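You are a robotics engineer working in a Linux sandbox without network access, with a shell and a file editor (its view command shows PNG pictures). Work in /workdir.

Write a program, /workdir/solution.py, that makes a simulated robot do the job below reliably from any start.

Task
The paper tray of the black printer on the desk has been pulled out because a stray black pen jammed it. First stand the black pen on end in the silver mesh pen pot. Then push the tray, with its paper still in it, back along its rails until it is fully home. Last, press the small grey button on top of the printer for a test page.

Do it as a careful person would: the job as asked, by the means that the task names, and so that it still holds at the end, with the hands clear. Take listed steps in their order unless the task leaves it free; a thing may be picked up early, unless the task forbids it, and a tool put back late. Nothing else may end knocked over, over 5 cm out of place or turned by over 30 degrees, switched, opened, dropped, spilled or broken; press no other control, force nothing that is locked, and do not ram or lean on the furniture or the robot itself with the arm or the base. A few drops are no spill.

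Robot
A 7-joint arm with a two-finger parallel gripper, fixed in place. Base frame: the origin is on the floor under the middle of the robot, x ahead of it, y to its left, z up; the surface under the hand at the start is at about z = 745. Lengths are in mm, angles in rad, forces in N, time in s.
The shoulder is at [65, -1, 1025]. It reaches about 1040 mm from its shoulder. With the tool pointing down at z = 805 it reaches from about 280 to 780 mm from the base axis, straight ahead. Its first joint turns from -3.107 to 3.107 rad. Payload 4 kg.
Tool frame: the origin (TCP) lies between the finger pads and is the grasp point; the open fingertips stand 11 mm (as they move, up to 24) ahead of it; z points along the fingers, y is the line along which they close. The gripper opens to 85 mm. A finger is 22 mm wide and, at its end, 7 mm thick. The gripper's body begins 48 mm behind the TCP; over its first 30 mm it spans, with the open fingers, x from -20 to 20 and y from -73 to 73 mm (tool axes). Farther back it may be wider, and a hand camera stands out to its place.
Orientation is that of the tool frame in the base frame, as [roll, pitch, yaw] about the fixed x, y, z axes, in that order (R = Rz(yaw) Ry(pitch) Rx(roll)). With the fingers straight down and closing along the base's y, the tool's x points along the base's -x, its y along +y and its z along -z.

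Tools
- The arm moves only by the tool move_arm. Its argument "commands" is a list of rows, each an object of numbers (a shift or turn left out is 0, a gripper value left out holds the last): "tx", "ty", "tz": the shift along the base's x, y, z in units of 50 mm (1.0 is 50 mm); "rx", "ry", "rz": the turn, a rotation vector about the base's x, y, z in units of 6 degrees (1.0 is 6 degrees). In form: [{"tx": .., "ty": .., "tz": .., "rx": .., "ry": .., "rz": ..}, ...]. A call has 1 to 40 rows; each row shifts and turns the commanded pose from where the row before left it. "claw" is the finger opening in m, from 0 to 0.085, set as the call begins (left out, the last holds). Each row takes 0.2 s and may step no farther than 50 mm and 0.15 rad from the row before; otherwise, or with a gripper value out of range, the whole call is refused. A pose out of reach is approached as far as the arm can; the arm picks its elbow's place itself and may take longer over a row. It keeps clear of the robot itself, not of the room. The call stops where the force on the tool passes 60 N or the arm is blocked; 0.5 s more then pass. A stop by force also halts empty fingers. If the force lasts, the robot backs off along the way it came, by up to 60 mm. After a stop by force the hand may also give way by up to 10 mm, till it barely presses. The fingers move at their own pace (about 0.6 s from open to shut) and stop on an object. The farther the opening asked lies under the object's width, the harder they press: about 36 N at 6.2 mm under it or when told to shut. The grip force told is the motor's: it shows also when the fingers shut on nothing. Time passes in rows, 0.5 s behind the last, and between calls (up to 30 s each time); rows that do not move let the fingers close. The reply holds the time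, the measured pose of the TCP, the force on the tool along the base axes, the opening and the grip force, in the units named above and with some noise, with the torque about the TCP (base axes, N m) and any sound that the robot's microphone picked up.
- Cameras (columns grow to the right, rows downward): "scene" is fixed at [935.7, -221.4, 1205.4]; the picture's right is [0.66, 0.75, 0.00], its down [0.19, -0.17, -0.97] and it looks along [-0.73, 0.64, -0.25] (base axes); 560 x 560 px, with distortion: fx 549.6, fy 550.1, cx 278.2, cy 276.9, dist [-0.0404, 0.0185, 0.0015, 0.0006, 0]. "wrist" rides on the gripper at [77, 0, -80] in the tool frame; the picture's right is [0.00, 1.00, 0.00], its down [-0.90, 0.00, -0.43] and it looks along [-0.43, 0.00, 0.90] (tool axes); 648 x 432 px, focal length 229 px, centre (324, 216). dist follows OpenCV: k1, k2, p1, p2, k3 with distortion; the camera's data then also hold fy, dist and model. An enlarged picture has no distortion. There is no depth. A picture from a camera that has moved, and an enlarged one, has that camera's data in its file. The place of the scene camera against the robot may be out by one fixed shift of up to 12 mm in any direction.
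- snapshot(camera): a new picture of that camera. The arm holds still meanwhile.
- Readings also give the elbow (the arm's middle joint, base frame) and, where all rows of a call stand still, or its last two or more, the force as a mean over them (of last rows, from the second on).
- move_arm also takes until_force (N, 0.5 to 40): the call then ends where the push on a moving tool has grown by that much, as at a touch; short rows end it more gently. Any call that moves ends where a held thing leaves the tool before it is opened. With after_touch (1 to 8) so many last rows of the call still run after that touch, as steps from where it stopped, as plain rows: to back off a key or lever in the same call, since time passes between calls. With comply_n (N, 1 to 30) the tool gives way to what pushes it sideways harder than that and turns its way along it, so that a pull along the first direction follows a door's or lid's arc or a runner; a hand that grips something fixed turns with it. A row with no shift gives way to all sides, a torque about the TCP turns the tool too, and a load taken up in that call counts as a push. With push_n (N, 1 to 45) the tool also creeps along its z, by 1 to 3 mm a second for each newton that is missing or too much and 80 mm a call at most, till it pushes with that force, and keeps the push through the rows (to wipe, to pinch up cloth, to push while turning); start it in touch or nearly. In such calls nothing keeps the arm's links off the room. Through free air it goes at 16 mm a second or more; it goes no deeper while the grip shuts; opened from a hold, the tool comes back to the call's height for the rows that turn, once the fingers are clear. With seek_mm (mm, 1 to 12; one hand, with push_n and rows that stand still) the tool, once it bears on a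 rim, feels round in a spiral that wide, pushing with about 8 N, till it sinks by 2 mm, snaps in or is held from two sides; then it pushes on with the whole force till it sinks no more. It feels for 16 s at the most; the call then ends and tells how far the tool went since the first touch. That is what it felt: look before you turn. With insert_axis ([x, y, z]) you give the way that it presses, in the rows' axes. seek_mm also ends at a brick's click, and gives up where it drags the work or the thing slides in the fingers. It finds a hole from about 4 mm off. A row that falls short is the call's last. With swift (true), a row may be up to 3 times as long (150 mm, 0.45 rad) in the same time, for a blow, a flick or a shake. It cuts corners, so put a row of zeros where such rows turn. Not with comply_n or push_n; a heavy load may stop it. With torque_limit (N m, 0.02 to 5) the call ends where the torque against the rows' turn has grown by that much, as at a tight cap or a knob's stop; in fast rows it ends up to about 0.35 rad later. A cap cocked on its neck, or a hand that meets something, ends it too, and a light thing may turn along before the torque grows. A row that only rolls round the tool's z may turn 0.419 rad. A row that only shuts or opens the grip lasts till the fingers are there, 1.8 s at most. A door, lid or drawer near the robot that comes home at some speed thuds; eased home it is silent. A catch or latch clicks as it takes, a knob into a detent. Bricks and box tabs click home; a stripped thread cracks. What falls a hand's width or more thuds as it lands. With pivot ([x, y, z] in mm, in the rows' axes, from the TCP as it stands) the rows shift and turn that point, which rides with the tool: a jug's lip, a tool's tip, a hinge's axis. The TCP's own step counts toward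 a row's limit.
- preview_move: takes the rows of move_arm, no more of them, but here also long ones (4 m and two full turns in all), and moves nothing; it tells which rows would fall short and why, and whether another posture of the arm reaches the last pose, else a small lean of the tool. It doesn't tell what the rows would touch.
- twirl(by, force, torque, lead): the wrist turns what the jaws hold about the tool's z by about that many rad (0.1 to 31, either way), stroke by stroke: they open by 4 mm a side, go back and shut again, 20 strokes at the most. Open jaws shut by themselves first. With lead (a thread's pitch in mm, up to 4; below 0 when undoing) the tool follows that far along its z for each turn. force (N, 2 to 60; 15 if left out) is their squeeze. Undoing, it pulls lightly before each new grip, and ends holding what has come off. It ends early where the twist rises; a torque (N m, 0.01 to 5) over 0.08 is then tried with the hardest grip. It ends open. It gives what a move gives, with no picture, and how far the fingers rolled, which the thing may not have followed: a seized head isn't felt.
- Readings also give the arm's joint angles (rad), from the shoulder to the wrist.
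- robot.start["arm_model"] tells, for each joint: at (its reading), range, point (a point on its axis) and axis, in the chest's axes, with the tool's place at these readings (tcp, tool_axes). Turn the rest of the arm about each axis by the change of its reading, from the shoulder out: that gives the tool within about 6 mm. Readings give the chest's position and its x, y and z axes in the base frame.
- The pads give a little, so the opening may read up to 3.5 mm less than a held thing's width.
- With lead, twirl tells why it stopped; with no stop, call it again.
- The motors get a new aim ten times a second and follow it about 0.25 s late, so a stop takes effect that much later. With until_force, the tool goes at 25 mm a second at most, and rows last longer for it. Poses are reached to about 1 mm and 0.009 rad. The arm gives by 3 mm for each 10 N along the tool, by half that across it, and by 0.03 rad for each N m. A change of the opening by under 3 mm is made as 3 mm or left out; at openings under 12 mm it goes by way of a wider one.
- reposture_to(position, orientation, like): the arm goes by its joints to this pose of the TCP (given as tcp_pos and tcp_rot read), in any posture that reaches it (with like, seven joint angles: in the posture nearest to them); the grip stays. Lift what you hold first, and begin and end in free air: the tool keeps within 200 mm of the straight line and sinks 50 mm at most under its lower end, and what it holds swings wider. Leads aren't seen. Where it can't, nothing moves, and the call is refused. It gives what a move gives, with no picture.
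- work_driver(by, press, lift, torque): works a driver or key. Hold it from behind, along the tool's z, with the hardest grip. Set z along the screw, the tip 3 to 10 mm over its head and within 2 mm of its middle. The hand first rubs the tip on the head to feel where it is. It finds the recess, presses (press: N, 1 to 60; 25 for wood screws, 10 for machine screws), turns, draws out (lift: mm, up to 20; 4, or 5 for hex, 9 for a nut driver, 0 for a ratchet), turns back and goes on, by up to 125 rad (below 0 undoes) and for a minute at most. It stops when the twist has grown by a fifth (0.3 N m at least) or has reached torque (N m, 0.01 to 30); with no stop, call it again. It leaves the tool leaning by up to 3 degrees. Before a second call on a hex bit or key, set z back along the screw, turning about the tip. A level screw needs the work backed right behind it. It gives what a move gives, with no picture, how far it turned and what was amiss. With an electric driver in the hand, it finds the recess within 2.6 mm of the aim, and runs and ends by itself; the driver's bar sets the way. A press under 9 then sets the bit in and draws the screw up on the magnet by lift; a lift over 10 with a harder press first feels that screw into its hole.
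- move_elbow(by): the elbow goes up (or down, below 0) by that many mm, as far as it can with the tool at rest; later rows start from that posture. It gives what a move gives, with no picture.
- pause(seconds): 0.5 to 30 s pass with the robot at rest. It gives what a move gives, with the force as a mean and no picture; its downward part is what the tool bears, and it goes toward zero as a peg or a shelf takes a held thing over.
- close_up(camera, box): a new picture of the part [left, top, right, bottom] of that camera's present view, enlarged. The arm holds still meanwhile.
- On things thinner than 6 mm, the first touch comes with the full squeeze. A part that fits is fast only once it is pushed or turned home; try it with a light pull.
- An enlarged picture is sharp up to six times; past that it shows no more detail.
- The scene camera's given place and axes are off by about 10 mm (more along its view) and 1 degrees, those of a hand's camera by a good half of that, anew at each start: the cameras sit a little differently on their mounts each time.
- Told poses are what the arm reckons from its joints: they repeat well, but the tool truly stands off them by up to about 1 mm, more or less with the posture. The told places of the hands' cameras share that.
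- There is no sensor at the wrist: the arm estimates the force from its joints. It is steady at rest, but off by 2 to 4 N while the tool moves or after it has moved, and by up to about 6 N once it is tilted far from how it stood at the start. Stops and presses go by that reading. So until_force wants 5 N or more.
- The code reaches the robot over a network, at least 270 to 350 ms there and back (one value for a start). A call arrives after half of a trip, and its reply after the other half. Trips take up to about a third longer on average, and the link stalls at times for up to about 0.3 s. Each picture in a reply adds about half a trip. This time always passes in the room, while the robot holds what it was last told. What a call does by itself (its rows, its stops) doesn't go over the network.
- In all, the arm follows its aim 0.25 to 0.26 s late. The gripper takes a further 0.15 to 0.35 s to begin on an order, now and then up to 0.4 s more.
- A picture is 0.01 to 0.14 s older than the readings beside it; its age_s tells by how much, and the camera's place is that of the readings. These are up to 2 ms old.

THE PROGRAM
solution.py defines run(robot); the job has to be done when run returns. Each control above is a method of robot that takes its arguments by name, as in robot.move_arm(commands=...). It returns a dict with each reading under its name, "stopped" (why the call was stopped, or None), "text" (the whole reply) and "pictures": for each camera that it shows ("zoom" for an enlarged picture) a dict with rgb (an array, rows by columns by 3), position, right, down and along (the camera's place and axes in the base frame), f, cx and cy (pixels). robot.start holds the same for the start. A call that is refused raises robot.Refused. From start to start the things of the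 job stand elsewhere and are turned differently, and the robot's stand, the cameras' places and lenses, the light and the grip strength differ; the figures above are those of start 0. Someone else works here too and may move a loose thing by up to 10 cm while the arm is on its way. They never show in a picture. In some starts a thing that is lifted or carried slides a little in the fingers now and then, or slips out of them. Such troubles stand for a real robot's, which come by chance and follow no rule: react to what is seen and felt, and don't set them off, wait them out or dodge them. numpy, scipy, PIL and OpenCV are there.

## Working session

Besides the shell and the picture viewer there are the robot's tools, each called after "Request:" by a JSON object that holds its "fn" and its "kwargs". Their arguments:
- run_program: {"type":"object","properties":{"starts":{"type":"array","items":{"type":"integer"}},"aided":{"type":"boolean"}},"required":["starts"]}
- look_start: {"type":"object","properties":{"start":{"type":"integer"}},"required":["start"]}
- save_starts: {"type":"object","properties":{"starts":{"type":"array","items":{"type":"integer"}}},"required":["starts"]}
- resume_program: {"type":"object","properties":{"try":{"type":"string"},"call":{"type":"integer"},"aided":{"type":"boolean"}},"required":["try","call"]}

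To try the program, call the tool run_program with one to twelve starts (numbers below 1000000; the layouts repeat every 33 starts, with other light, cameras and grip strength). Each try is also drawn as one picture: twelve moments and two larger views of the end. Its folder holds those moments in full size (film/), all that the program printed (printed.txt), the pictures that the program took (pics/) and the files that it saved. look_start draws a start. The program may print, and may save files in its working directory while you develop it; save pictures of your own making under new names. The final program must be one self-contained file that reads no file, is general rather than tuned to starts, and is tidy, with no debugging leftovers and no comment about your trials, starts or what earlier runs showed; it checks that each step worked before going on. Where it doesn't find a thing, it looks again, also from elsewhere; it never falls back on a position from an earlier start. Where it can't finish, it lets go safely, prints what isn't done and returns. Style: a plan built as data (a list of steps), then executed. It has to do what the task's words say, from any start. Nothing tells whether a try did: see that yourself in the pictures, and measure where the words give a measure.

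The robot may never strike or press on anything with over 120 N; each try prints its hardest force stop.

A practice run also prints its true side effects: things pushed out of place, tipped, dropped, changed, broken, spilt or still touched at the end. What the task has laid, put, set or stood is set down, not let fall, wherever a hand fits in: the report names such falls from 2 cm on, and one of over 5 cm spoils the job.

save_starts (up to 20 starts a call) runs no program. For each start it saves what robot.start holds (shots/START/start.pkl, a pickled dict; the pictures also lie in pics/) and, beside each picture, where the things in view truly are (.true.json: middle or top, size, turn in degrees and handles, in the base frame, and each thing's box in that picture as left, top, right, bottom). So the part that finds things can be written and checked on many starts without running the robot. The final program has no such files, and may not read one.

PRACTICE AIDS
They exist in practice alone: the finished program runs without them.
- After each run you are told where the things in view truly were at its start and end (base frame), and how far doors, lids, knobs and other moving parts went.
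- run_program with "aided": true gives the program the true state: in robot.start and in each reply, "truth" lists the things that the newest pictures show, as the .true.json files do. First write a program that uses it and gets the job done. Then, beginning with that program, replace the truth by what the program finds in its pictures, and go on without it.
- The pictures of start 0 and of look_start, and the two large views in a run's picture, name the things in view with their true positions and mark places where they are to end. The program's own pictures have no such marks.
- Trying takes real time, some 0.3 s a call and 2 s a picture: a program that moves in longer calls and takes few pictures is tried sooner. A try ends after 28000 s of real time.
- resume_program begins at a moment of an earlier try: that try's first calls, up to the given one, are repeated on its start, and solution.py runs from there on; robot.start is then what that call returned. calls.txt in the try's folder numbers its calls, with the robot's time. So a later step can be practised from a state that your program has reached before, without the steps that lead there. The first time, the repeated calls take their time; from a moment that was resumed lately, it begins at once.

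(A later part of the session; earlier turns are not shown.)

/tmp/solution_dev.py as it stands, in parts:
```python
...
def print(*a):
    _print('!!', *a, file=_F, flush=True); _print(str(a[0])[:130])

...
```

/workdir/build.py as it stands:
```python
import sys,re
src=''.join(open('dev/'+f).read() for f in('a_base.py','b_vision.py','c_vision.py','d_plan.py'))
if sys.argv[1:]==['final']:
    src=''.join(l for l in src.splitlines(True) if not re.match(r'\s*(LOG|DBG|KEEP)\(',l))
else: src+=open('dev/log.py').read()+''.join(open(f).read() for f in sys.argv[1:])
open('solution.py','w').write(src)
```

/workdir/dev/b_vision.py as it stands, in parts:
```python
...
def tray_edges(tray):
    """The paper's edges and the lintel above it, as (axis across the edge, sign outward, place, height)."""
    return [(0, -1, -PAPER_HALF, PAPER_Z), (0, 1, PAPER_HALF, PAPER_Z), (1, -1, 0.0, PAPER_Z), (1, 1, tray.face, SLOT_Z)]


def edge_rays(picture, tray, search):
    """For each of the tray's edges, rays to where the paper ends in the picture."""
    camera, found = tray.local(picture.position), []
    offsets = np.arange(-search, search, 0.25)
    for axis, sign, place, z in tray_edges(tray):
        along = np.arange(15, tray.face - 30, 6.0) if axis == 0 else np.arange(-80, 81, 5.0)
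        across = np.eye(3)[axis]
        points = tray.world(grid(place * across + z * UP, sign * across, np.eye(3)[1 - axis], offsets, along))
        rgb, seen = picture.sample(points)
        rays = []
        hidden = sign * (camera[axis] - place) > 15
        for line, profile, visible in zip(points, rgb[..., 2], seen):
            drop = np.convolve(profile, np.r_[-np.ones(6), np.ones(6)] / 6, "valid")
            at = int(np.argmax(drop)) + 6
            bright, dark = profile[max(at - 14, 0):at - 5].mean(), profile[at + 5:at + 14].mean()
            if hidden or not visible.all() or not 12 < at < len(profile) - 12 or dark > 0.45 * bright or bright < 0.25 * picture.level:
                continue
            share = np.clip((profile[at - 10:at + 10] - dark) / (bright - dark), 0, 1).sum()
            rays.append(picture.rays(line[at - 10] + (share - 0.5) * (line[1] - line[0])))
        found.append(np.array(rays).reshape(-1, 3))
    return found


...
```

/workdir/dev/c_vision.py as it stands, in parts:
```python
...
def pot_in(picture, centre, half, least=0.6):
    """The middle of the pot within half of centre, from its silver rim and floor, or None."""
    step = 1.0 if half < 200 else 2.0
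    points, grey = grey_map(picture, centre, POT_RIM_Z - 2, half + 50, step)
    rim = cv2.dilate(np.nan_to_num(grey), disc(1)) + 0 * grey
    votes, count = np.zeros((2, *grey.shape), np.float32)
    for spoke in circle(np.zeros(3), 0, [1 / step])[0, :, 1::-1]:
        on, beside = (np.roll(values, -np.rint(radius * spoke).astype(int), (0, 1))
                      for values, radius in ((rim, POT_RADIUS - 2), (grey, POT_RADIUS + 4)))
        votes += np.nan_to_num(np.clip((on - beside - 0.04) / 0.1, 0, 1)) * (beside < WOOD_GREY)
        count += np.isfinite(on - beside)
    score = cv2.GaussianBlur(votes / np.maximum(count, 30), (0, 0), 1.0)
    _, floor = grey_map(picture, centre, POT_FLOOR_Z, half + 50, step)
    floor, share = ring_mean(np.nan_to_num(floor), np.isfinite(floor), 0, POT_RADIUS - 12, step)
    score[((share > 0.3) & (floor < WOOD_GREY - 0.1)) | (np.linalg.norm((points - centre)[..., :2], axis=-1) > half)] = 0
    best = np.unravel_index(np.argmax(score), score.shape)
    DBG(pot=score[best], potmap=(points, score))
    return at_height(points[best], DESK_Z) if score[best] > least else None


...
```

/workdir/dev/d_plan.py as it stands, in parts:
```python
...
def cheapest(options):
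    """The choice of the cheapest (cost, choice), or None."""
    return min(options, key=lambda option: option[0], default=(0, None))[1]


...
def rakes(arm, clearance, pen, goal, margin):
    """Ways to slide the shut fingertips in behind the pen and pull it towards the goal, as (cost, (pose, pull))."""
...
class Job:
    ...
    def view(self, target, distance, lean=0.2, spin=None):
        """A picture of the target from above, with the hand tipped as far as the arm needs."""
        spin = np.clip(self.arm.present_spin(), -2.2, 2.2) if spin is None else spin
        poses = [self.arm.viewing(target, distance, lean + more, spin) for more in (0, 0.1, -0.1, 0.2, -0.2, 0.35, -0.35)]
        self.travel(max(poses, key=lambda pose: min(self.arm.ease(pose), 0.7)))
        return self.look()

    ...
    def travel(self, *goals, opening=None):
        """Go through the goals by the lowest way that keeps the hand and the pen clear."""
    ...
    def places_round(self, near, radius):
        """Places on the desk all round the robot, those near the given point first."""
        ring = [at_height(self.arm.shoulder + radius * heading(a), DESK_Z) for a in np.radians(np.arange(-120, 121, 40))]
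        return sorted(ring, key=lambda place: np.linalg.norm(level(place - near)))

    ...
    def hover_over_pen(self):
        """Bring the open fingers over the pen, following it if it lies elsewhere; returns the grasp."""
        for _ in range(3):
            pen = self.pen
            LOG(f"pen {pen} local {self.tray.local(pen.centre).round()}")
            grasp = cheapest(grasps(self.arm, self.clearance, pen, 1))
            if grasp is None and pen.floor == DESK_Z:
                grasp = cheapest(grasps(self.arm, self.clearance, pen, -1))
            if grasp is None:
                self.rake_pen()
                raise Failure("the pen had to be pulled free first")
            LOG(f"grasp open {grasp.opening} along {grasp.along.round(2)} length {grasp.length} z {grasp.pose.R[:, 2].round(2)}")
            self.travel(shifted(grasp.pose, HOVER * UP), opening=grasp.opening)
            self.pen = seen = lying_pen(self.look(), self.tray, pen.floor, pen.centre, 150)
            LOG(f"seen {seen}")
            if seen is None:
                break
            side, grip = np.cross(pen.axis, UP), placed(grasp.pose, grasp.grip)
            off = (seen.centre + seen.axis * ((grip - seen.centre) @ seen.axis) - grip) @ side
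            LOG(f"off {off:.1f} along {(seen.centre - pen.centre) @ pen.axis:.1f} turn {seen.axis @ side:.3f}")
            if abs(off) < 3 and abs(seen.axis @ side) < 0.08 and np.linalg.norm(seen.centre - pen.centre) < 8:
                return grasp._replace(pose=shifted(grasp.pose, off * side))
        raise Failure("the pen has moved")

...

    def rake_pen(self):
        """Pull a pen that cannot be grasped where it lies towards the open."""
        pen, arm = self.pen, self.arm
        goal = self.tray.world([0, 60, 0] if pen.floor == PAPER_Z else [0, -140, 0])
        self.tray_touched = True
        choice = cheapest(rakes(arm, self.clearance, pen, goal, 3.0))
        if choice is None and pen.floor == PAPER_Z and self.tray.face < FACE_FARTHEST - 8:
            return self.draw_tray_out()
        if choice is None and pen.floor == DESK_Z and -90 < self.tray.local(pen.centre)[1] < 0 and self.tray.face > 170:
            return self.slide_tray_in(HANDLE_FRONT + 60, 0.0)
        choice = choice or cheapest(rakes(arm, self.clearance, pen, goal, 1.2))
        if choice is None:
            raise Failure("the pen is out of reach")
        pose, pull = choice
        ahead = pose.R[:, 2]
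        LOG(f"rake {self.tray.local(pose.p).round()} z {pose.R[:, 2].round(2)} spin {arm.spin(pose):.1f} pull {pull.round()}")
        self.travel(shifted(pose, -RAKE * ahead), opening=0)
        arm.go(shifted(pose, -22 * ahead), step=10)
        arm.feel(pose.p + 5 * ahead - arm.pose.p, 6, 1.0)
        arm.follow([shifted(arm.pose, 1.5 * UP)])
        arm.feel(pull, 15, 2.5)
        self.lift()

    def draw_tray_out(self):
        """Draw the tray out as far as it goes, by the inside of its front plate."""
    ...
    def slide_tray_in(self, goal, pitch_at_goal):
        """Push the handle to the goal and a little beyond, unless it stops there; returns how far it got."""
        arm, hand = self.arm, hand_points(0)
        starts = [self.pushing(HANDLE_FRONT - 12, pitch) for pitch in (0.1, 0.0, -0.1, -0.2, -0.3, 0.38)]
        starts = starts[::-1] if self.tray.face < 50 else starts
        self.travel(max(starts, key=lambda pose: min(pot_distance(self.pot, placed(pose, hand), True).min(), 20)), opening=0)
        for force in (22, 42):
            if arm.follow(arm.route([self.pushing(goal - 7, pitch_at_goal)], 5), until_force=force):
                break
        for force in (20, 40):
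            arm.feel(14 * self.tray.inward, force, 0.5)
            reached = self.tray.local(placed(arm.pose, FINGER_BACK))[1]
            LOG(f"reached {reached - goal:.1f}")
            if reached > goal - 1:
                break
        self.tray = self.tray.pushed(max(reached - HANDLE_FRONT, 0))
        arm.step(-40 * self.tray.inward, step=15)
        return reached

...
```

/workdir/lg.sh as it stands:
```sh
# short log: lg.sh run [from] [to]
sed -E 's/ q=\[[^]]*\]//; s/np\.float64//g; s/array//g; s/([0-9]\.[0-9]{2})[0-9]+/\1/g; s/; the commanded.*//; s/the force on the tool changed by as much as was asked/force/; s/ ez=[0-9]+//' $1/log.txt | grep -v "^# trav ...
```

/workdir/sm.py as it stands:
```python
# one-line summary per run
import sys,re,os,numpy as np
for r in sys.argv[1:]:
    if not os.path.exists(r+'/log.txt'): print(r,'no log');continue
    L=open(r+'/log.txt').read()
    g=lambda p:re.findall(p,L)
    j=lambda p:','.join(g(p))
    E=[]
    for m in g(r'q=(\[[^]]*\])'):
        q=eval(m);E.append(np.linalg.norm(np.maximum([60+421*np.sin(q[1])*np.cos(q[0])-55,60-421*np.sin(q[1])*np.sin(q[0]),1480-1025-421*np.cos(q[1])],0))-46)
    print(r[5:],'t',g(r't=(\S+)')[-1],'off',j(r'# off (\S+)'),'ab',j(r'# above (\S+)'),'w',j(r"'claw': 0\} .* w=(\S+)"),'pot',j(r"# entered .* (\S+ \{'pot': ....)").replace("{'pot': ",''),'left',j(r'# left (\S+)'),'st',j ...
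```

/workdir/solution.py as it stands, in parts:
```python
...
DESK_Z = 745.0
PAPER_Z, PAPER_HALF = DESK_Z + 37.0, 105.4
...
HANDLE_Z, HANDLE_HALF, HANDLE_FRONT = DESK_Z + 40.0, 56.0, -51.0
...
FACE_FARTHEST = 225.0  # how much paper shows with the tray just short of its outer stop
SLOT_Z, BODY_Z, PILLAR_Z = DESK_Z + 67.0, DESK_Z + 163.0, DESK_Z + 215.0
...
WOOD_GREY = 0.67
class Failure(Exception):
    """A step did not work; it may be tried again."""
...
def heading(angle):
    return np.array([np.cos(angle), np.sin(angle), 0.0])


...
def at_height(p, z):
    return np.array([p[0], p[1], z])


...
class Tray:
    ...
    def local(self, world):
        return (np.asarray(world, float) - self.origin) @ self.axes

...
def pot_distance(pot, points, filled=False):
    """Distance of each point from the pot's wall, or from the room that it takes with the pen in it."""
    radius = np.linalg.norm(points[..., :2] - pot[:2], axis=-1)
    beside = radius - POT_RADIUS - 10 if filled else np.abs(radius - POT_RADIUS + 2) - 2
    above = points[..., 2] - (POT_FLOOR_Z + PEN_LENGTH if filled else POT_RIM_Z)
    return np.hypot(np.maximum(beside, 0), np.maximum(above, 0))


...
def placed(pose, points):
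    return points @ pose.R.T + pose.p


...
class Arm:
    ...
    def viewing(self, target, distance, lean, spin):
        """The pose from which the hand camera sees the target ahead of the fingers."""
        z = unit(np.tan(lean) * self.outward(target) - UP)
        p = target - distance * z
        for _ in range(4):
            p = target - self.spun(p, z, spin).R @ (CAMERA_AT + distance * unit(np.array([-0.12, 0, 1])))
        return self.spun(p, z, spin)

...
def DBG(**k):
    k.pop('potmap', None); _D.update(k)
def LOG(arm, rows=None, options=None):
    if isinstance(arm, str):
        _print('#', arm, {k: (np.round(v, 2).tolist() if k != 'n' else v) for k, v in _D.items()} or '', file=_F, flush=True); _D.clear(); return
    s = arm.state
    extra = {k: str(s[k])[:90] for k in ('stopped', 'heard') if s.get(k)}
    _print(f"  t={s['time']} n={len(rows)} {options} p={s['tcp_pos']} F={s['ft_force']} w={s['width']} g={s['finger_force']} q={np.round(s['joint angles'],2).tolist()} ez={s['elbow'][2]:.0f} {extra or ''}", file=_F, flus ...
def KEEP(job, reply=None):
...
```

```bash
cd /workdir && for r in runs/024_*; do bash lg.sh $r "== stage" | grep -E "^(@|# (rake|grasp|left|reached|slide)|!!)" | sed 's/inhand.*exp//' | cut -c1-140; done; python sm.py runs/024_*
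```

```text
!! Could not stage: staged.
@ 9 find_pen w=0.0 pen [496.0, 391.0, 751.0] 1.0 90 pot [437.0, 176.0, 794.0]
@ 10 look_into_pot w=0.0 pen [496.0, 391.0, 751.0] 1.0 90 pot [437.0, 176.0, 794.0]
@ 11 find_pen w=0.0 pen [496.0, 391.0, 751.0] 1.0 90 pot [437.0, 176.0, 794.0]
# rake [  2. -74. 772.] z [-0.01  0.56 -0.83] spin 2.1 pull [  1. -50.   0.] 
!! Could not pick up the pen: the pen had to be pulled free first.
@ 12 track_tray w=0.0 pen [543.0, 348.0, 749.0] 10.0 54 pot [437.0, 176.0, 794.0]
# slide -0.02 
@ 13 find_pen w=0.0 pen [543.0, 348.0, 749.0] 10.0 54 pot [437.0, 176.0, 794.0]
@ 14 look_into_pot w=0.0 pen [543.0, 348.0, 749.0] 10.0 54 pot [437.0, 176.0, 794.0]
@ 15 find_pen w=0.0 pen [543.0, 348.0, 749.0] 10.0 54 pot [437.0, 176.0, 794.0]
# grasp open 28 along [0.82 0.   0.57] length 116.0 z [ 0.56  0.1  -0.82] 
@ 16 pick_pen_hover_over_pen w=28.0 pen [543.0, 348.0, 749.0] 10.0 54 pot [437.0, 176.0, 794.0]
@ 17 carry_pen w=12.5 pen [429.0, 200.0, 941.0] -74.0 84  80 pot [437.0, 176.0, 794.0]
@ 18 lower_pen w=12.5 pen [429.0, 200.0, 895.0] -74.0 84  80 pot [437.0, 176.0, 794.0]
# left 2.9 
@ 19 <module>_lower_pen w=12.5 pen [429.0, 199.0, 819.0] -75.0 83  80 pot [437.0, 176.0, 794.0]
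@ 20 look_into_pot w=28.0 pen [430.0, 201.0, 818.0] -79.0 79 pot [437.0, 176.0, 794.0]
!! Could not stage: staged.
@ 9 find_pen w=0.0 pen [418.0, -385.0, 749.0] 90.0 36 pot [191.0, -345.0, 794.0]
@ 10 look_into_pot w=0.0 pen [418.0, -385.0, 749.0] 90.0 36 pot [191.0, -345.0, 794.0]
@ 11 find_pen w=0.0 pen [418.0, -385.0, 749.0] 90.0 36 pot [191.0, -345.0, 794.0]
# reached 6.1 
!! Could not pick up the pen: the pen had to be pulled free first.
@ 12 track_tray w=0.0 pen [418.0, -385.0, 749.0] 90.0 36 pot [191.0, -345.0, 794.0]
# slide 0.41 
@ 13 find_pen w=0.0 pen [418.0, -385.0, 749.0] 90.0 36 pot [191.0, -345.0, 794.0]
@ 14 look_into_pot w=0.0 pen [418.0, -385.0, 749.0] 90.0 36 pot [191.0, -345.0, 794.0]
@ 15 find_pen w=0.0 pen [418.0, -385.0, 749.0] 90.0 36 pot [191.0, -345.0, 794.0]
@ 16 find_pen w=0.0 pen [418.0, -385.0, 749.0] 90.0 36 pot [191.0, -345.0, 794.0]
# grasp open 28 along [0.82 0.   0.57] length 116.0 z [ 0.   -0.57 -0.82] 
@ 17 pick_pen_hover_over_pen w=28.0 pen [418.0, -385.0, 749.0] 90.0 36 pot [191.0, -345.0, 794.0]
@ 18 carry_pen w=9.1 pen [216.0, -336.0, 950.0] 11.0 83  80 pot [191.0, -345.0, 794.0]
@ 19 lower_pen w=9.1 pen [216.0, -337.0, 904.0] 11.0 83  80 pot [191.0, -345.0, 794.0]
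# left -5.3 
@ 20 <module>_lower_pen w=9.1 pen [216.0, -337.0, 819.0] 13.0 83  80 pot [191.0, -345.0, 794.0]
@ 21 look_into_pot w=28.3 pen [217.0, -337.0, 819.0] 13.0 83 pot [191.0, -345.0, 794.0]
024_start0 t 246.8 off 0.2,0.3 ab -0.6,0.1 w 12.0,12.5 pot 4.5 0.95 left 2.9 st 0.25,0.15,1.0 home 0.5 rake 1 settle 0.55 mast 27 
024_start7 t 246.3 off -0.0,1.0 ab 0.5,-0.6 w 11.9,9.1 pot 1.0 0.82 left -5.3 st 0.2,0.15,1.0 home 6.1,-0.5 rake 0 settle  mast 29 
```

```bash
cd /workdir && python - <<'E'
import re,numpy as np,glob
for r in sorted(glob.glob('runs/01[5-9]*')+glob.glob('runs/02*')):
    try: L=open(r+'/log.txt').read().splitlines()
    except: continue
    step='';best=(99,)
    for l in L:
        if l.startswith('# =='): step=l[5:30]
        m=re.search(r'q=(\[[^]]*\])',l)
        if m:
            q=eval(m[1]);d=np.linalg.norm(np.maximum([60+421*np.sin(q[1])*np.cos(q[0])-55,60-421*np.sin(q[1])*np.sin(q[0]),1480-1025-421*np.cos(q[1])],0))-46
            if d<best[0]: best=(round(d),step,q[:4],re.search(r'p=\[[^]]*\]',l)[0])
    if best[0]<24: print(r[5:],*best)
E
grep -h "^@ [78] " runs/024_*/log.txt | cut -c1-130
```

```text
015_start10 -1 press the button {'lamp': [1.29, 0.15, -0.06, 1.46] p=[147.2, 369.2, 1118.4]
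015_start12 18 let go of the pen  [0.59, 0.09, -0.03, 1.98] p=[338.7, 200.5, 985.1]
015_start13 15 press the button {'lamp': [0.96, 0.17, -0.31, 1.45] p=[194.7, 355.8, 1118.7]
015_start14 14 press the button {'lamp': [1.02, 0.18, -0.38, 1.44] p=[147.2, 369.4, 1118.5]
015_start19 5 press the button {'lamp': [1.15, 0.16, -0.07, 1.45] p=[193.6, 355.5, 1117.4]
015_start9 -2 press the button {'lamp': [1.36, 0.16, 0.03, 1.45] p=[147.0, 370.1, 1118.3]
018_start12 22 look into the pen pot  [0.42, 0.08, -0.0, 1.99] p=[366.8, 145.9, 985.0]
018_start22 23 look into the pen pot  [0.15, 0.0, -0.34, 2.08] p=[323.0, 145.0, 985.6]
019_start24 3 find the pen pot  [1.15, 0.15, 0.27, 1.75] p=[318.8, 333.8, 1038.8]
020_start30 23 find the pen  [-0.5, 0.0, -0.94, 1.98] p=[352.4, 147.8, 1013.9]
021_start24 3 find the pen pot  [1.14, 0.14, 0.27, 1.75] p=[318.4, 333.7, 1038.8]
022_start30 16 find the pen  [0.66, 0.06, 0.02, 1.9] p=[355.2, 211.7, 1019.0]
023_start24 7 find the pen pot  [0.97, 0.1, 0.09, 1.79] p=[317.6, 311.7, 1039.8]
@ 7 find_pen w=85.3 pen [455.0, 566.0, 787.0] -11.0 0 pot [450.0, 200.0, 794.0]
@ 8 pick_pen_hover_over_pen w=27.6 pen [455.0, 566.0, 787.0] -11.0 0 pot [450.0, 200.0, 794.0]
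@ 7 find_pen w=85.0 pen [555.0, -414.0, 787.0] -102.0 0 pot [200.0, -350.0, 794.0]
@ 8 pick_pen_hover_over_pen w=27.6 pen [555.0, -414.0, 787.0] -102.0 0 pot [200.0, -350.0, 794.0]
```

```bash
cd /workdir && python build.py final && python -m py_compile solution.py && (python -m pyflakes solution.py 2>&1 | head; python - <<'E'
import ast,re,collections
src=open('solution.py').read();t=ast.parse(src)
names=collections.Counter(n.id for n in ast.walk(t) if isinstance(n,ast.Name) and isinstance(n.ctx,ast.Load))
attrs=collections.Counter(n.attr for n in ast.walk(t) if isinstance(n,ast.Attribute) and isinstance(n.ctx,ast.Load))
for n in ast.walk(t):
    if isinstance(n,(ast.FunctionDef,ast.ClassDef)) and not names[n.name] and not attrs[n.name] and not n.name.startswith('__'): print('unused def',n.name)
    if isinstance(n,ast.FunctionDef):
        st={x.id for x in ast.walk(n) if isinstance(x,ast.Name) and isinstance(x.ctx,ast.Store)}|{a.arg for a in n.args.args}
        ld={x.id for x in ast.walk(n) if isinstance(x,ast.Name) and isinstance(x.ctx,ast.Load)}
        if st-ld-{'_','self'}: print('unused in',n.name,st-ld-{'_','self'})
    if isinstance(n,ast.Attribute) and isinstance(n.ctx,ast.Store) and not attrs[n.attr]: print('unused attr',n.attr)
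for n in t.body:
    if isinstance(n,ast.Assign):
        for x in ast.walk(n):
            if isinstance(x,ast.Name) and isinstance(x.ctx,ast.Store) and not names[x.id]: print('unused const',x.id)
print(len(src.splitlines()),'lines; long:',[(i+1,len(l)) for i,l in enumerate(src.splitlines()) if len(l)>120])
print(re.findall(r'LOG|DBG|KEEP|truth|open\(',src))
E
)
```

```text
python3.13: No module named pyflakes
unused in always {'job'}
unused def run
1204 lines; long: [(464, 121), (482, 135), (646, 121), (826, 122), (865, 121), (1096, 125)]
[]
```

```bash
cd /workdir && python - <<'E'
def sub(p,*pairs):
    s=open(p).read()
    for a,b in pairs:
        assert a in s,a
        s=s.replace(a,b)
    open(p,'w').write(s)
sub('dev/b_vision.py',
('''    return [(0, -1, -PAPER_HALF, PAPER_Z), (0, 1, PAPER_HALF, PAPER_Z), (1, -1, 0.0, PAPER_Z), (1, 1, tray.face, SLOT_Z)]
''','''    return [(0, -1, -PAPER_HALF, PAPER_Z), (0, 1, PAPER_HALF, PAPER_Z),
            (1, -1, 0.0, PAPER_Z), (1, 1, tray.face, SLOT_Z)]
'''),
('''            if hidden or not visible.all() or not 12 < at < len(profile) - 12 or dark > 0.45 * bright or bright < 0.25 * picture.level:
''','''            sharp = dark <= 0.45 * bright and bright >= 0.25 * picture.level
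            if hidden or not visible.all() or not 12 < at < len(profile) - 12 or not sharp:
'''))
sub('dev/c_vision.py',
('''    score[((share > 0.3) & (floor < WOOD_GREY - 0.1)) | (np.linalg.norm((points - centre)[..., :2], axis=-1) > half)] = 0
''','''    score[(share > 0.3) & (floor < WOOD_GREY - 0.1)] = 0
    score[np.linalg.norm((points - centre)[..., :2], axis=-1) > half] = 0
'''))
sub('dev/d_plan.py',
('''        poses = [self.arm.viewing(target, distance, lean + more, spin) for more in (0, 0.1, -0.1, 0.2, -0.2, 0.35, -0.35)]
''','''        poses = [self.arm.viewing(target, distance, lean + more, spin)
                 for more in (0, 0.1, -0.1, 0.2, -0.2, 0.35, -0.35)]
'''),
('''        ring = [at_height(self.arm.shoulder + radius * heading(a), DESK_Z) for a in np.radians(np.arange(-120, 121, 40))]
''','''        angles = np.radians(np.arange(-120, 121, 40))
        ring = [at_height(self.arm.shoulder + radius * heading(angle), DESK_Z) for angle in angles]
'''),
('''        self.travel(max(starts, key=lambda pose: min(pot_distance(self.pot, placed(pose, hand), True).min(), 20)), opening=0)
''','''        start = max(starts, key=lambda pose: min(pot_distance(self.pot, placed(pose, hand), True).min(), 20))
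        self.travel(start, opening=0)
'''),
('''                raise Failure("the pen had to be pulled free first")''','''                raise Failure("the pen had to be freed first")'''),
('''        """Pull a pen that cannot be grasped where it lies towards the open."""''','''        """Pull a pen that cannot be grasped where it lies towards the open, or move the tray out of its way."""'''),
('''        if choice is None and pen.floor == PAPER_Z and self.tray.face < FACE_FARTHEST - 8:
            return self.draw_tray_out()
        if choice is None and pen.floor == DESK_Z and -90 < self.tray.local(pen.centre)[1] < 0 and self.tray.face > 170:
            return self.slide_tray_in(HANDLE_FRONT + 60, 0.0)
        choice = choice or cheapest(rakes(arm, self.clearance, pen, goal, 1.2))
        if choice is None:
            raise Failure("the pen is out of reach")
        pose, pull = choice
        ahead = pose.R[:, 2]
''','''        under_handle = pen.floor == DESK_Z and -90 < self.tray.local(pen.centre)[1] < 0
        if choice is None and pen.floor == PAPER_Z and self.tray.face < FACE_FARTHEST - 8:
            self.draw_tray_out()
        elif choice is None and under_handle and self.tray.face > 170:
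            self.slide_tray_in(HANDLE_FRONT + 60, 0.0)
        else:
            choice = choice or cheapest(rakes(self.arm, self.clearance, pen, goal, 1.2))
            if choice is None:
                raise Failure("the pen is out of reach")
            self.rake(*choice)

    def rake(self, pose, pull):
        """Slide the shut fingertips down to the floor behind the pen and pull."""
        arm, ahead = self.arm, pose.R[:, 2]
'''),
('''        pen, arm = self.pen, self.arm
        goal =''','''        pen = self.pen
        goal ='''),
("choice = cheapest(rakes(arm, self.clearance, pen, goal, 3.0))","choice = cheapest(rakes(self.arm, self.clearance, pen, goal, 3.0))"),
("def rake_pen(self)","def free_pen(self)"),("self.rake_pen()","self.free_pen()"))
E
python build.py final && python -m py_compile solution.py && awk 'length>120' solution.py; sed -n '/def free_pen/,/def draw_tray_out/p' solution.py
```

```text
    def free_pen(self):
        """Pull a pen that cannot be grasped where it lies towards the open, or move the tray out of its way."""
        pen = self.pen
        goal = self.tray.world([0, 60, 0] if pen.floor == PAPER_Z else [0, -140, 0])
        self.tray_touched = True
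        choice = cheapest(rakes(self.arm, self.clearance, pen, goal, 3.0))
        under_handle = pen.floor == DESK_Z and -90 < self.tray.local(pen.centre)[1] < 0
        if choice is None and pen.floor == PAPER_Z and self.tray.face < FACE_FARTHEST - 8:
            self.draw_tray_out()
        elif choice is None and under_handle and self.tray.face > 170:
            self.slide_tray_in(HANDLE_FRONT + 60, 0.0)
        else:
            choice = choice or cheapest(rakes(self.arm, self.clearance, pen, goal, 1.2))
            if choice is None:
                raise Failure("the pen is out of reach")
            self.rake(*choice)

    def rake(self, pose, pull):
        """Slide the shut fingertips down to the floor behind the pen and pull."""
        arm, ahead = self.arm, pose.R[:, 2]
        self.travel(shifted(pose, -RAKE * ahead), opening=0)
        arm.go(shifted(pose, -22 * ahead), step=10)
        arm.feel(pose.p + 5 * ahead - arm.pose.p, 6, 1.0)
        arm.follow([shifted(arm.pose, 1.5 * UP)])
        arm.feel(pull, 15, 2.5)
        self.lift()

    def draw_tray_out(self):
```

Request:
{"fn": "run_program", "kwargs": {"starts": [23,25,28,31,101,104,117,123]}}

```text
start 23: the program ran to its end; ended at 141 s after 50 calls; force stops 0; side effects: none; picture: runs/025_start23/film.png
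truly, at the start (base frame, mm): pen middle [318.0, 620.0, 787.0], turned -66.0 degrees; pen pot middle [350.0, 250.0, 794.0], turned 90.0 degrees; laser printer paper tray middle [390.0, 621.0, 774.0], slid to 220.0 (shut 0.0, open 246.0); laser printer print button middle [233.0, 775.0, 964.0], slid to -0.0 (shut 0.0, open 3.0)
truly, at the end (base frame, mm): pen middle [369.0, 232.0, 819.0], turned -43.0 degrees; pen pot middle [350.0, 250.0, 794.0], turned 90.0 degrees; laser printer paper tray middle [390.0, 841.0, 774.0], slid to 0.0 (shut 0.0, open 246.0); laser printer print button middle [233.0, 775.0, 964.0], slid to -0.0 (shut 0.0, open 3.0); tape dispenser middle [100.0, 660.0, 781.0], turned 170.0 degrees; invoice middle [-50.0, 470.0, 746.0], turned 170.0 degrees; computer power button middle [-82.0, 817.0, 1055.0], slid to -0.0 (shut 0.0, open 3.0)
truly, parts that move: laser printer paper tray slides from 0 (shut) to 246 (open) mm: 220 at the start, -0 to 220 on the way, 0 at the end; laser printer print button slides from 0 (shut) to 3 (open) mm: -0 at the start, -0 to 3 on the way, -0 at the end; stapler arm turns from 0 (shut) to 9 (open) degrees: -0 at the start, -0 to -0 on the way, -0 at the end; computer power button slides from 0 (shut) to 3 (open) mm: -0 at the start, -0 to -0 on the way, -0 at the end
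The job is done.

start 25: the program ran to its end; ended at 146 s after 53 calls; force stops 0; side effects: none; picture: runs/025_start25/film.png
truly, at the start (base frame, mm): pen middle [419.0, 565.0, 787.0], turned -35.0 degrees; pen pot middle [350.0, 200.0, 794.0], turned 90.0 degrees; laser printer paper tray middle [390.0, 571.0, 774.0], slid to 220.0 (shut 0.0, open 246.0); laser printer print button middle [233.0, 725.0, 964.0], slid to -0.0 (shut 0.0, open 3.0)
truly, at the end (base frame, mm): pen middle [366.0, 178.0, 819.0], turned -50.0 degrees; pen pot middle [350.0, 200.0, 794.0], turned 90.0 degrees; laser printer paper tray middle [390.0, 791.0, 774.0], slid to 0.0 (shut 0.0, open 246.0); laser printer print button middle [233.0, 725.0, 964.0], slid to -0.0 (shut 0.0, open 3.0); tape dispenser middle [100.0, 610.0, 781.0], turned 170.0 degrees; computer power button middle [-82.0, 767.0, 1055.0], slid to -0.0 (shut 0.0, open 3.0); invoice middle [-50.0, 420.0, 746.0], turned 170.0 degrees
truly, parts that move: laser printer paper tray slides from 0 (shut) to 246 (open) mm: 220 at the start, -0 to 220 on the way, 0 at the end; laser printer print button slides from 0 (shut) to 3 (open) mm: -0 at the start, -0 to 3 on the way, -0 at the end; stapler arm turns from 0 (shut) to 9 (open) degrees: -0 at the start, -0 to -0 on the way, -0 at the end; computer power button slides from 0 (shut) to 3 (open) mm: -0 at the start, -0 to -0 on the way, -0 at the end
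The job is done.

start 28: the program ran to its end; ended at 157 s after 61 calls; force stops 0; side effects: none; picture: runs/025_start28/film.png
truly, at the start (base frame, mm): pen middle [341.0, 547.0, 787.0], turned -104.0 degrees; pen pot middle [350.0, 200.0, 794.0], turned 90.0 degrees; laser printer paper tray middle [390.0, 571.0, 774.0], slid to 220.0 (shut 0.0, open 246.0); laser printer print button middle [233.0, 725.0, 964.0], slid to -0.0 (shut 0.0, open 3.0)
truly, at the end (base frame, mm): pen middle [362.0, 177.0, 818.0], turned -60.0 degrees; pen pot middle [350.0, 200.0, 794.0], turned 90.0 degrees; laser printer paper tray middle [390.0, 791.0, 774.0], slid to 0.0 (shut 0.0, open 246.0); laser printer print button middle [233.0, 725.0, 964.0], slid to -0.0 (shut 0.0, open 3.0); tape dispenser middle [100.0, 610.0, 781.0], turned 170.0 degrees; computer power button middle [-82.0, 767.0, 1055.0], slid to -0.0 (shut 0.0, open 3.0); invoice middle [-50.0, 420.0, 746.0], turned 170.0 degrees
truly, parts that move: laser printer paper tray slides from 0 (shut) to 246 (open) mm: 220 at the start, -0 to 220 on the way, 0 at the end; laser printer print button slides from 0 (shut) to 3 (open) mm: -0 at the start, -0 to 3 on the way, -0 at the end; stapler arm turns from 0 (shut) to 9 (open) degrees: -0 at the start, -0 to -0 on the way, -0 at the end; computer power button slides from 0 (shut) to 3 (open) mm: -0 at the start, -0 to -0 on the way, -0 at the end
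Could not pick up the pen: the fingers missed the pen.
The job is done.

start 31: the program ran to its end; ended at 177 s after 66 calls; force stops 0; side effects: none; picture: runs/025_start31/film.png
truly, at the start (base frame, mm): pen middle [389.0, 534.0, 787.0], turned -45.0 degrees; pen pot middle [350.0, 200.0, 794.0], turned 90.0 degrees; laser printer paper tray middle [390.0, 571.0, 774.0], slid to 220.0 (shut 0.0, open 246.0); laser printer print button middle [233.0, 725.0, 964.0], slid to -0.0 (shut 0.0, open 3.0); invoice middle [-50.0, 420.0, 746.0], turned 170.0 degrees
truly, at the end (base frame, mm): pen middle [369.0, 180.0, 819.0], turned -47.0 degrees; pen pot middle [350.0, 200.0, 794.0], turned 90.0 degrees; laser printer paper tray middle [390.0, 791.0, 774.0], slid to 0.0 (shut 0.0, open 246.0); laser printer print button middle [233.0, 725.0, 964.0], slid to -0.0 (shut 0.0, open 3.0); tape dispenser middle [100.0, 610.0, 781.0], turned 170.0 degrees; computer power button middle [-82.0, 767.0, 1055.0], slid to -0.0 (shut 0.0, open 3.0); invoice middle [-50.0, 420.0, 746.0], turned 170.0 degrees
truly, parts that move: laser printer paper tray slides from 0 (shut) to 246 (open) mm: 220 at the start, -0 to 220 on the way, 0 at the end; laser printer print button slides from 0 (shut) to 3 (open) mm: -0 at the start, -0 to 3 on the way, -0 at the end; stapler arm turns from 0 (shut) to 9 (open) degrees: -0 at the start, -0 to -0 on the way, -0 at the end; computer power button slides from 0 (shut) to 3 (open) mm: -0 at the start, -0 to -0 on the way, -0 at the end
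Could not pick up the pen: the fingers missed the pen.
The job is done.

start 101: the program ran to its end; ended at 136 s after 50 calls; force stops 0; side effects: none; picture: runs/025_start101/film.png
truly, at the start (base frame, mm): pen middle [385.0, 541.0, 787.0], turned -58.0 degrees; pen pot middle [350.0, 200.0, 794.0], turned 90.0 degrees; laser printer paper tray middle [390.0, 571.0, 774.0], slid to 220.0 (shut 0.0, open 246.0); laser printer print button middle [233.0, 725.0, 964.0], slid to -0.0 (shut 0.0, open 3.0); mobile phone middle [-95.0, 342.0, 751.0], turned 90.0 degrees; invoice middle [-50.0, 420.0, 746.0], turned 170.0 degrees; computer power button middle [-82.0, 767.0, 1055.0], slid to -0.0 (shut 0.0, open 3.0); face mask middle [-300.0, 340.0, 750.0], turned 170.0 degrees
truly, at the end (base frame, mm): pen middle [358.0, 176.0, 819.0], turned -67.0 degrees; pen pot middle [350.0, 200.0, 794.0], turned 90.0 degrees; laser printer paper tray middle [390.0, 791.0, 774.0], slid to 0.0 (shut 0.0, open 246.0); laser printer print button middle [233.0, 725.0, 964.0], slid to -0.0 (shut 0.0, open 3.0); tape dispenser middle [100.0, 610.0, 781.0], turned 170.0 degrees; computer power button middle [-82.0, 767.0, 1055.0], slid to -0.0 (shut 0.0, open 3.0); invoice middle [-50.0, 420.0, 746.0], turned 170.0 degrees
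truly, parts that move: laser printer paper tray slides from 0 (shut) to 246 (open) mm: 220 at the start, -0 to 220 on the way, 0 at the end; laser printer print button slides from 0 (shut) to 3 (open) mm: -0 at the start, -0 to 3 on the way, -0 at the end; computer power button slides from 0 (shut) to 3 (open) mm: -0 at the start, -0 to -0 on the way, -0 at the end; stapler arm turns from 0 (shut) to 9 (open) degrees: -0 at the start, -0 to -0 on the way, -0 at the end
The job is done.

start 104: the program ran to its end; ended at 135 s after 49 calls; force stops 0; side effects: none; picture: runs/025_start104/film.png
truly, at the start (base frame, mm): pen middle [580.0, -360.0, 787.0], turned -3.0 degrees; pen pot middle [200.0, -350.0, 794.0], turned 0.0 degrees; laser printer paper tray middle [571.0, -390.0, 774.0], slid to 220.0 (shut 0.0, open 246.0); laser printer print button middle [725.0, -233.0, 964.0], slid to -0.0 (shut 0.0, open 3.0)
truly, at the end (base frame, mm): pen middle [178.0, -364.0, 818.0], turned 37.0 degrees; pen pot middle [200.0, -350.0, 794.0], turned 0.0 degrees; laser printer paper tray middle [791.0, -390.0, 774.0], slid to 0.0 (shut 0.0, open 246.0); laser printer print button middle [725.0, -233.0, 964.0], slid to -0.0 (shut 0.0, open 3.0); tape dispenser middle [610.0, -100.0, 781.0], turned 80.0 degrees; stapler arm middle [750.0, -79.0, 786.0], turned to -0.0 degrees (shut 0.0, open 9.0); invoice middle [420.0, 50.0, 746.0], turned 80.0 degrees
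truly, parts that move: laser printer paper tray slides from 0 (shut) to 246 (open) mm: 220 at the start, -0 to 220 on the way, 0 at the end; laser printer print button slides from 0 (shut) to 3 (open) mm: -0 at the start, -0 to 3 on the way, -0 at the end; stapler arm turns from 0 (shut) to 9 (open) degrees: -0 at the start, -0 to -0 on the way, -0 at the end
The job is done.

start 117: the program ran to its end; ended at 192 s after 73 calls; force stops 0; side effects: none; picture: runs/025_start117/film.png
truly, at the start (base frame, mm): pen middle [688.0, -440.0, 787.0], turned -122.0 degrees; pen pot middle [250.0, -400.0, 794.0], turned 0.0 degrees; laser printer paper tray middle [621.0, -440.0, 774.0], slid to 220.0 (shut 0.0, open 246.0); laser printer print button middle [775.0, -283.0, 964.0], slid to -0.0 (shut 0.0, open 3.0)
truly, at the end (base frame, mm): pen middle [255.0, -398.0, 807.0], turned -161.0 degrees; pen pot middle [250.0, -400.0, 794.0], turned 0.0 degrees; laser printer paper tray middle [841.0, -440.0, 774.0], slid to 0.4 (shut 0.0, open 246.0); laser printer print button middle [775.0, -283.0, 964.0], slid to -0.0 (shut 0.0, open 3.0); computer power button middle [817.0, 32.0, 1055.0], slid to -0.0 (shut 0.0, open 3.0); tape dispenser middle [660.0, -150.0, 781.0], turned 80.0 degrees; invoice middle [470.0, 0.0, 746.0], turned 80.0 degrees; mobile phone middle [392.0, 45.0, 751.0], turned 0.0 degrees
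truly, parts that move: laser printer paper tray slides from 0 (shut) to 246 (open) mm: 220 at the start, 0.4 to 223.9 on the way, 0.4 at the end; laser printer print button slides from 0 (shut) to 3 (open) mm: -0 at the start, -0 to 3 on the way, -0 at the end; stapler arm turns from 0 (shut) to 9 (open) degrees: -0 at the start, -0 to -0 on the way, -0 at the end; computer power button slides from 0 (shut) to 3 (open) mm: -0 at the start, -0 to -0 on the way, -0 at the end
Could not pick up the pen: the pen had to be freed first.
Could not pick up the pen: the pen had to be freed first.
The job is done.

start 123: the program ran to its end; ended at 162 s after 60 calls; force stops 0; side effects: none; picture: runs/025_start123/film.png
truly, at the start (base frame, mm): pen middle [382.0, 687.0, 787.0], turned 15.0 degrees; pen pot middle [350.0, 250.0, 794.0], turned 90.0 degrees; laser printer paper tray middle [390.0, 621.0, 774.0], slid to 220.0 (shut 0.0, open 246.0); laser printer print button middle [233.0, 775.0, 964.0], slid to -0.0 (shut 0.0, open 3.0)
truly, at the end (base frame, mm): pen middle [337.0, 271.0, 818.0], turned -67.0 degrees; pen pot middle [350.0, 250.0, 794.0], turned 90.0 degrees; laser printer paper tray middle [390.0, 841.0, 774.0], slid to 0.0 (shut 0.0, open 246.0); laser printer print button middle [233.0, 775.0, 964.0], slid to -0.0 (shut 0.0, open 3.0); tape dispenser middle [100.0, 660.0, 781.0], turned 170.0 degrees; invoice middle [-50.0, 470.0, 746.0], turned 170.0 degrees
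truly, parts that move: laser printer paper tray slides from 0 (shut) to 246 (open) mm: 220 at the start, -0 to 220.3 on the way, 0 at the end; laser printer print button slides from 0 (shut) to 3 (open) mm: -0 at the start, -0 to 3 on the way, -0 at the end; stapler arm turns from 0 (shut) to 9 (open) degrees: -0 at the start, -0 to -0 on the way, -0 at the end
Could not pick up the pen: the pen had to be freed first.
The job is done.
```

```bash
cd /workdir && md5sum solution.py && cp solution.py final_v1.py && grep -c "LOG\|DBG\|KEEP" solution.py; ls runs/025_start117 runs/025_start117/film
```

```text
a6f354c554f6fe9bc2198a5fae9cf90b  solution.py
0
runs/025_start117:
calls.txt
film
film.png
pics
printed.txt
solution.py

runs/025_start117/film:
00_0s.png
01_11s.png
02_23s.png
03_51s.png
04_63s.png
05_79s.png
06_92s.png
07_108s.png
08_128s.png
09_159s.png
10_176s.png
11_192s.png
```

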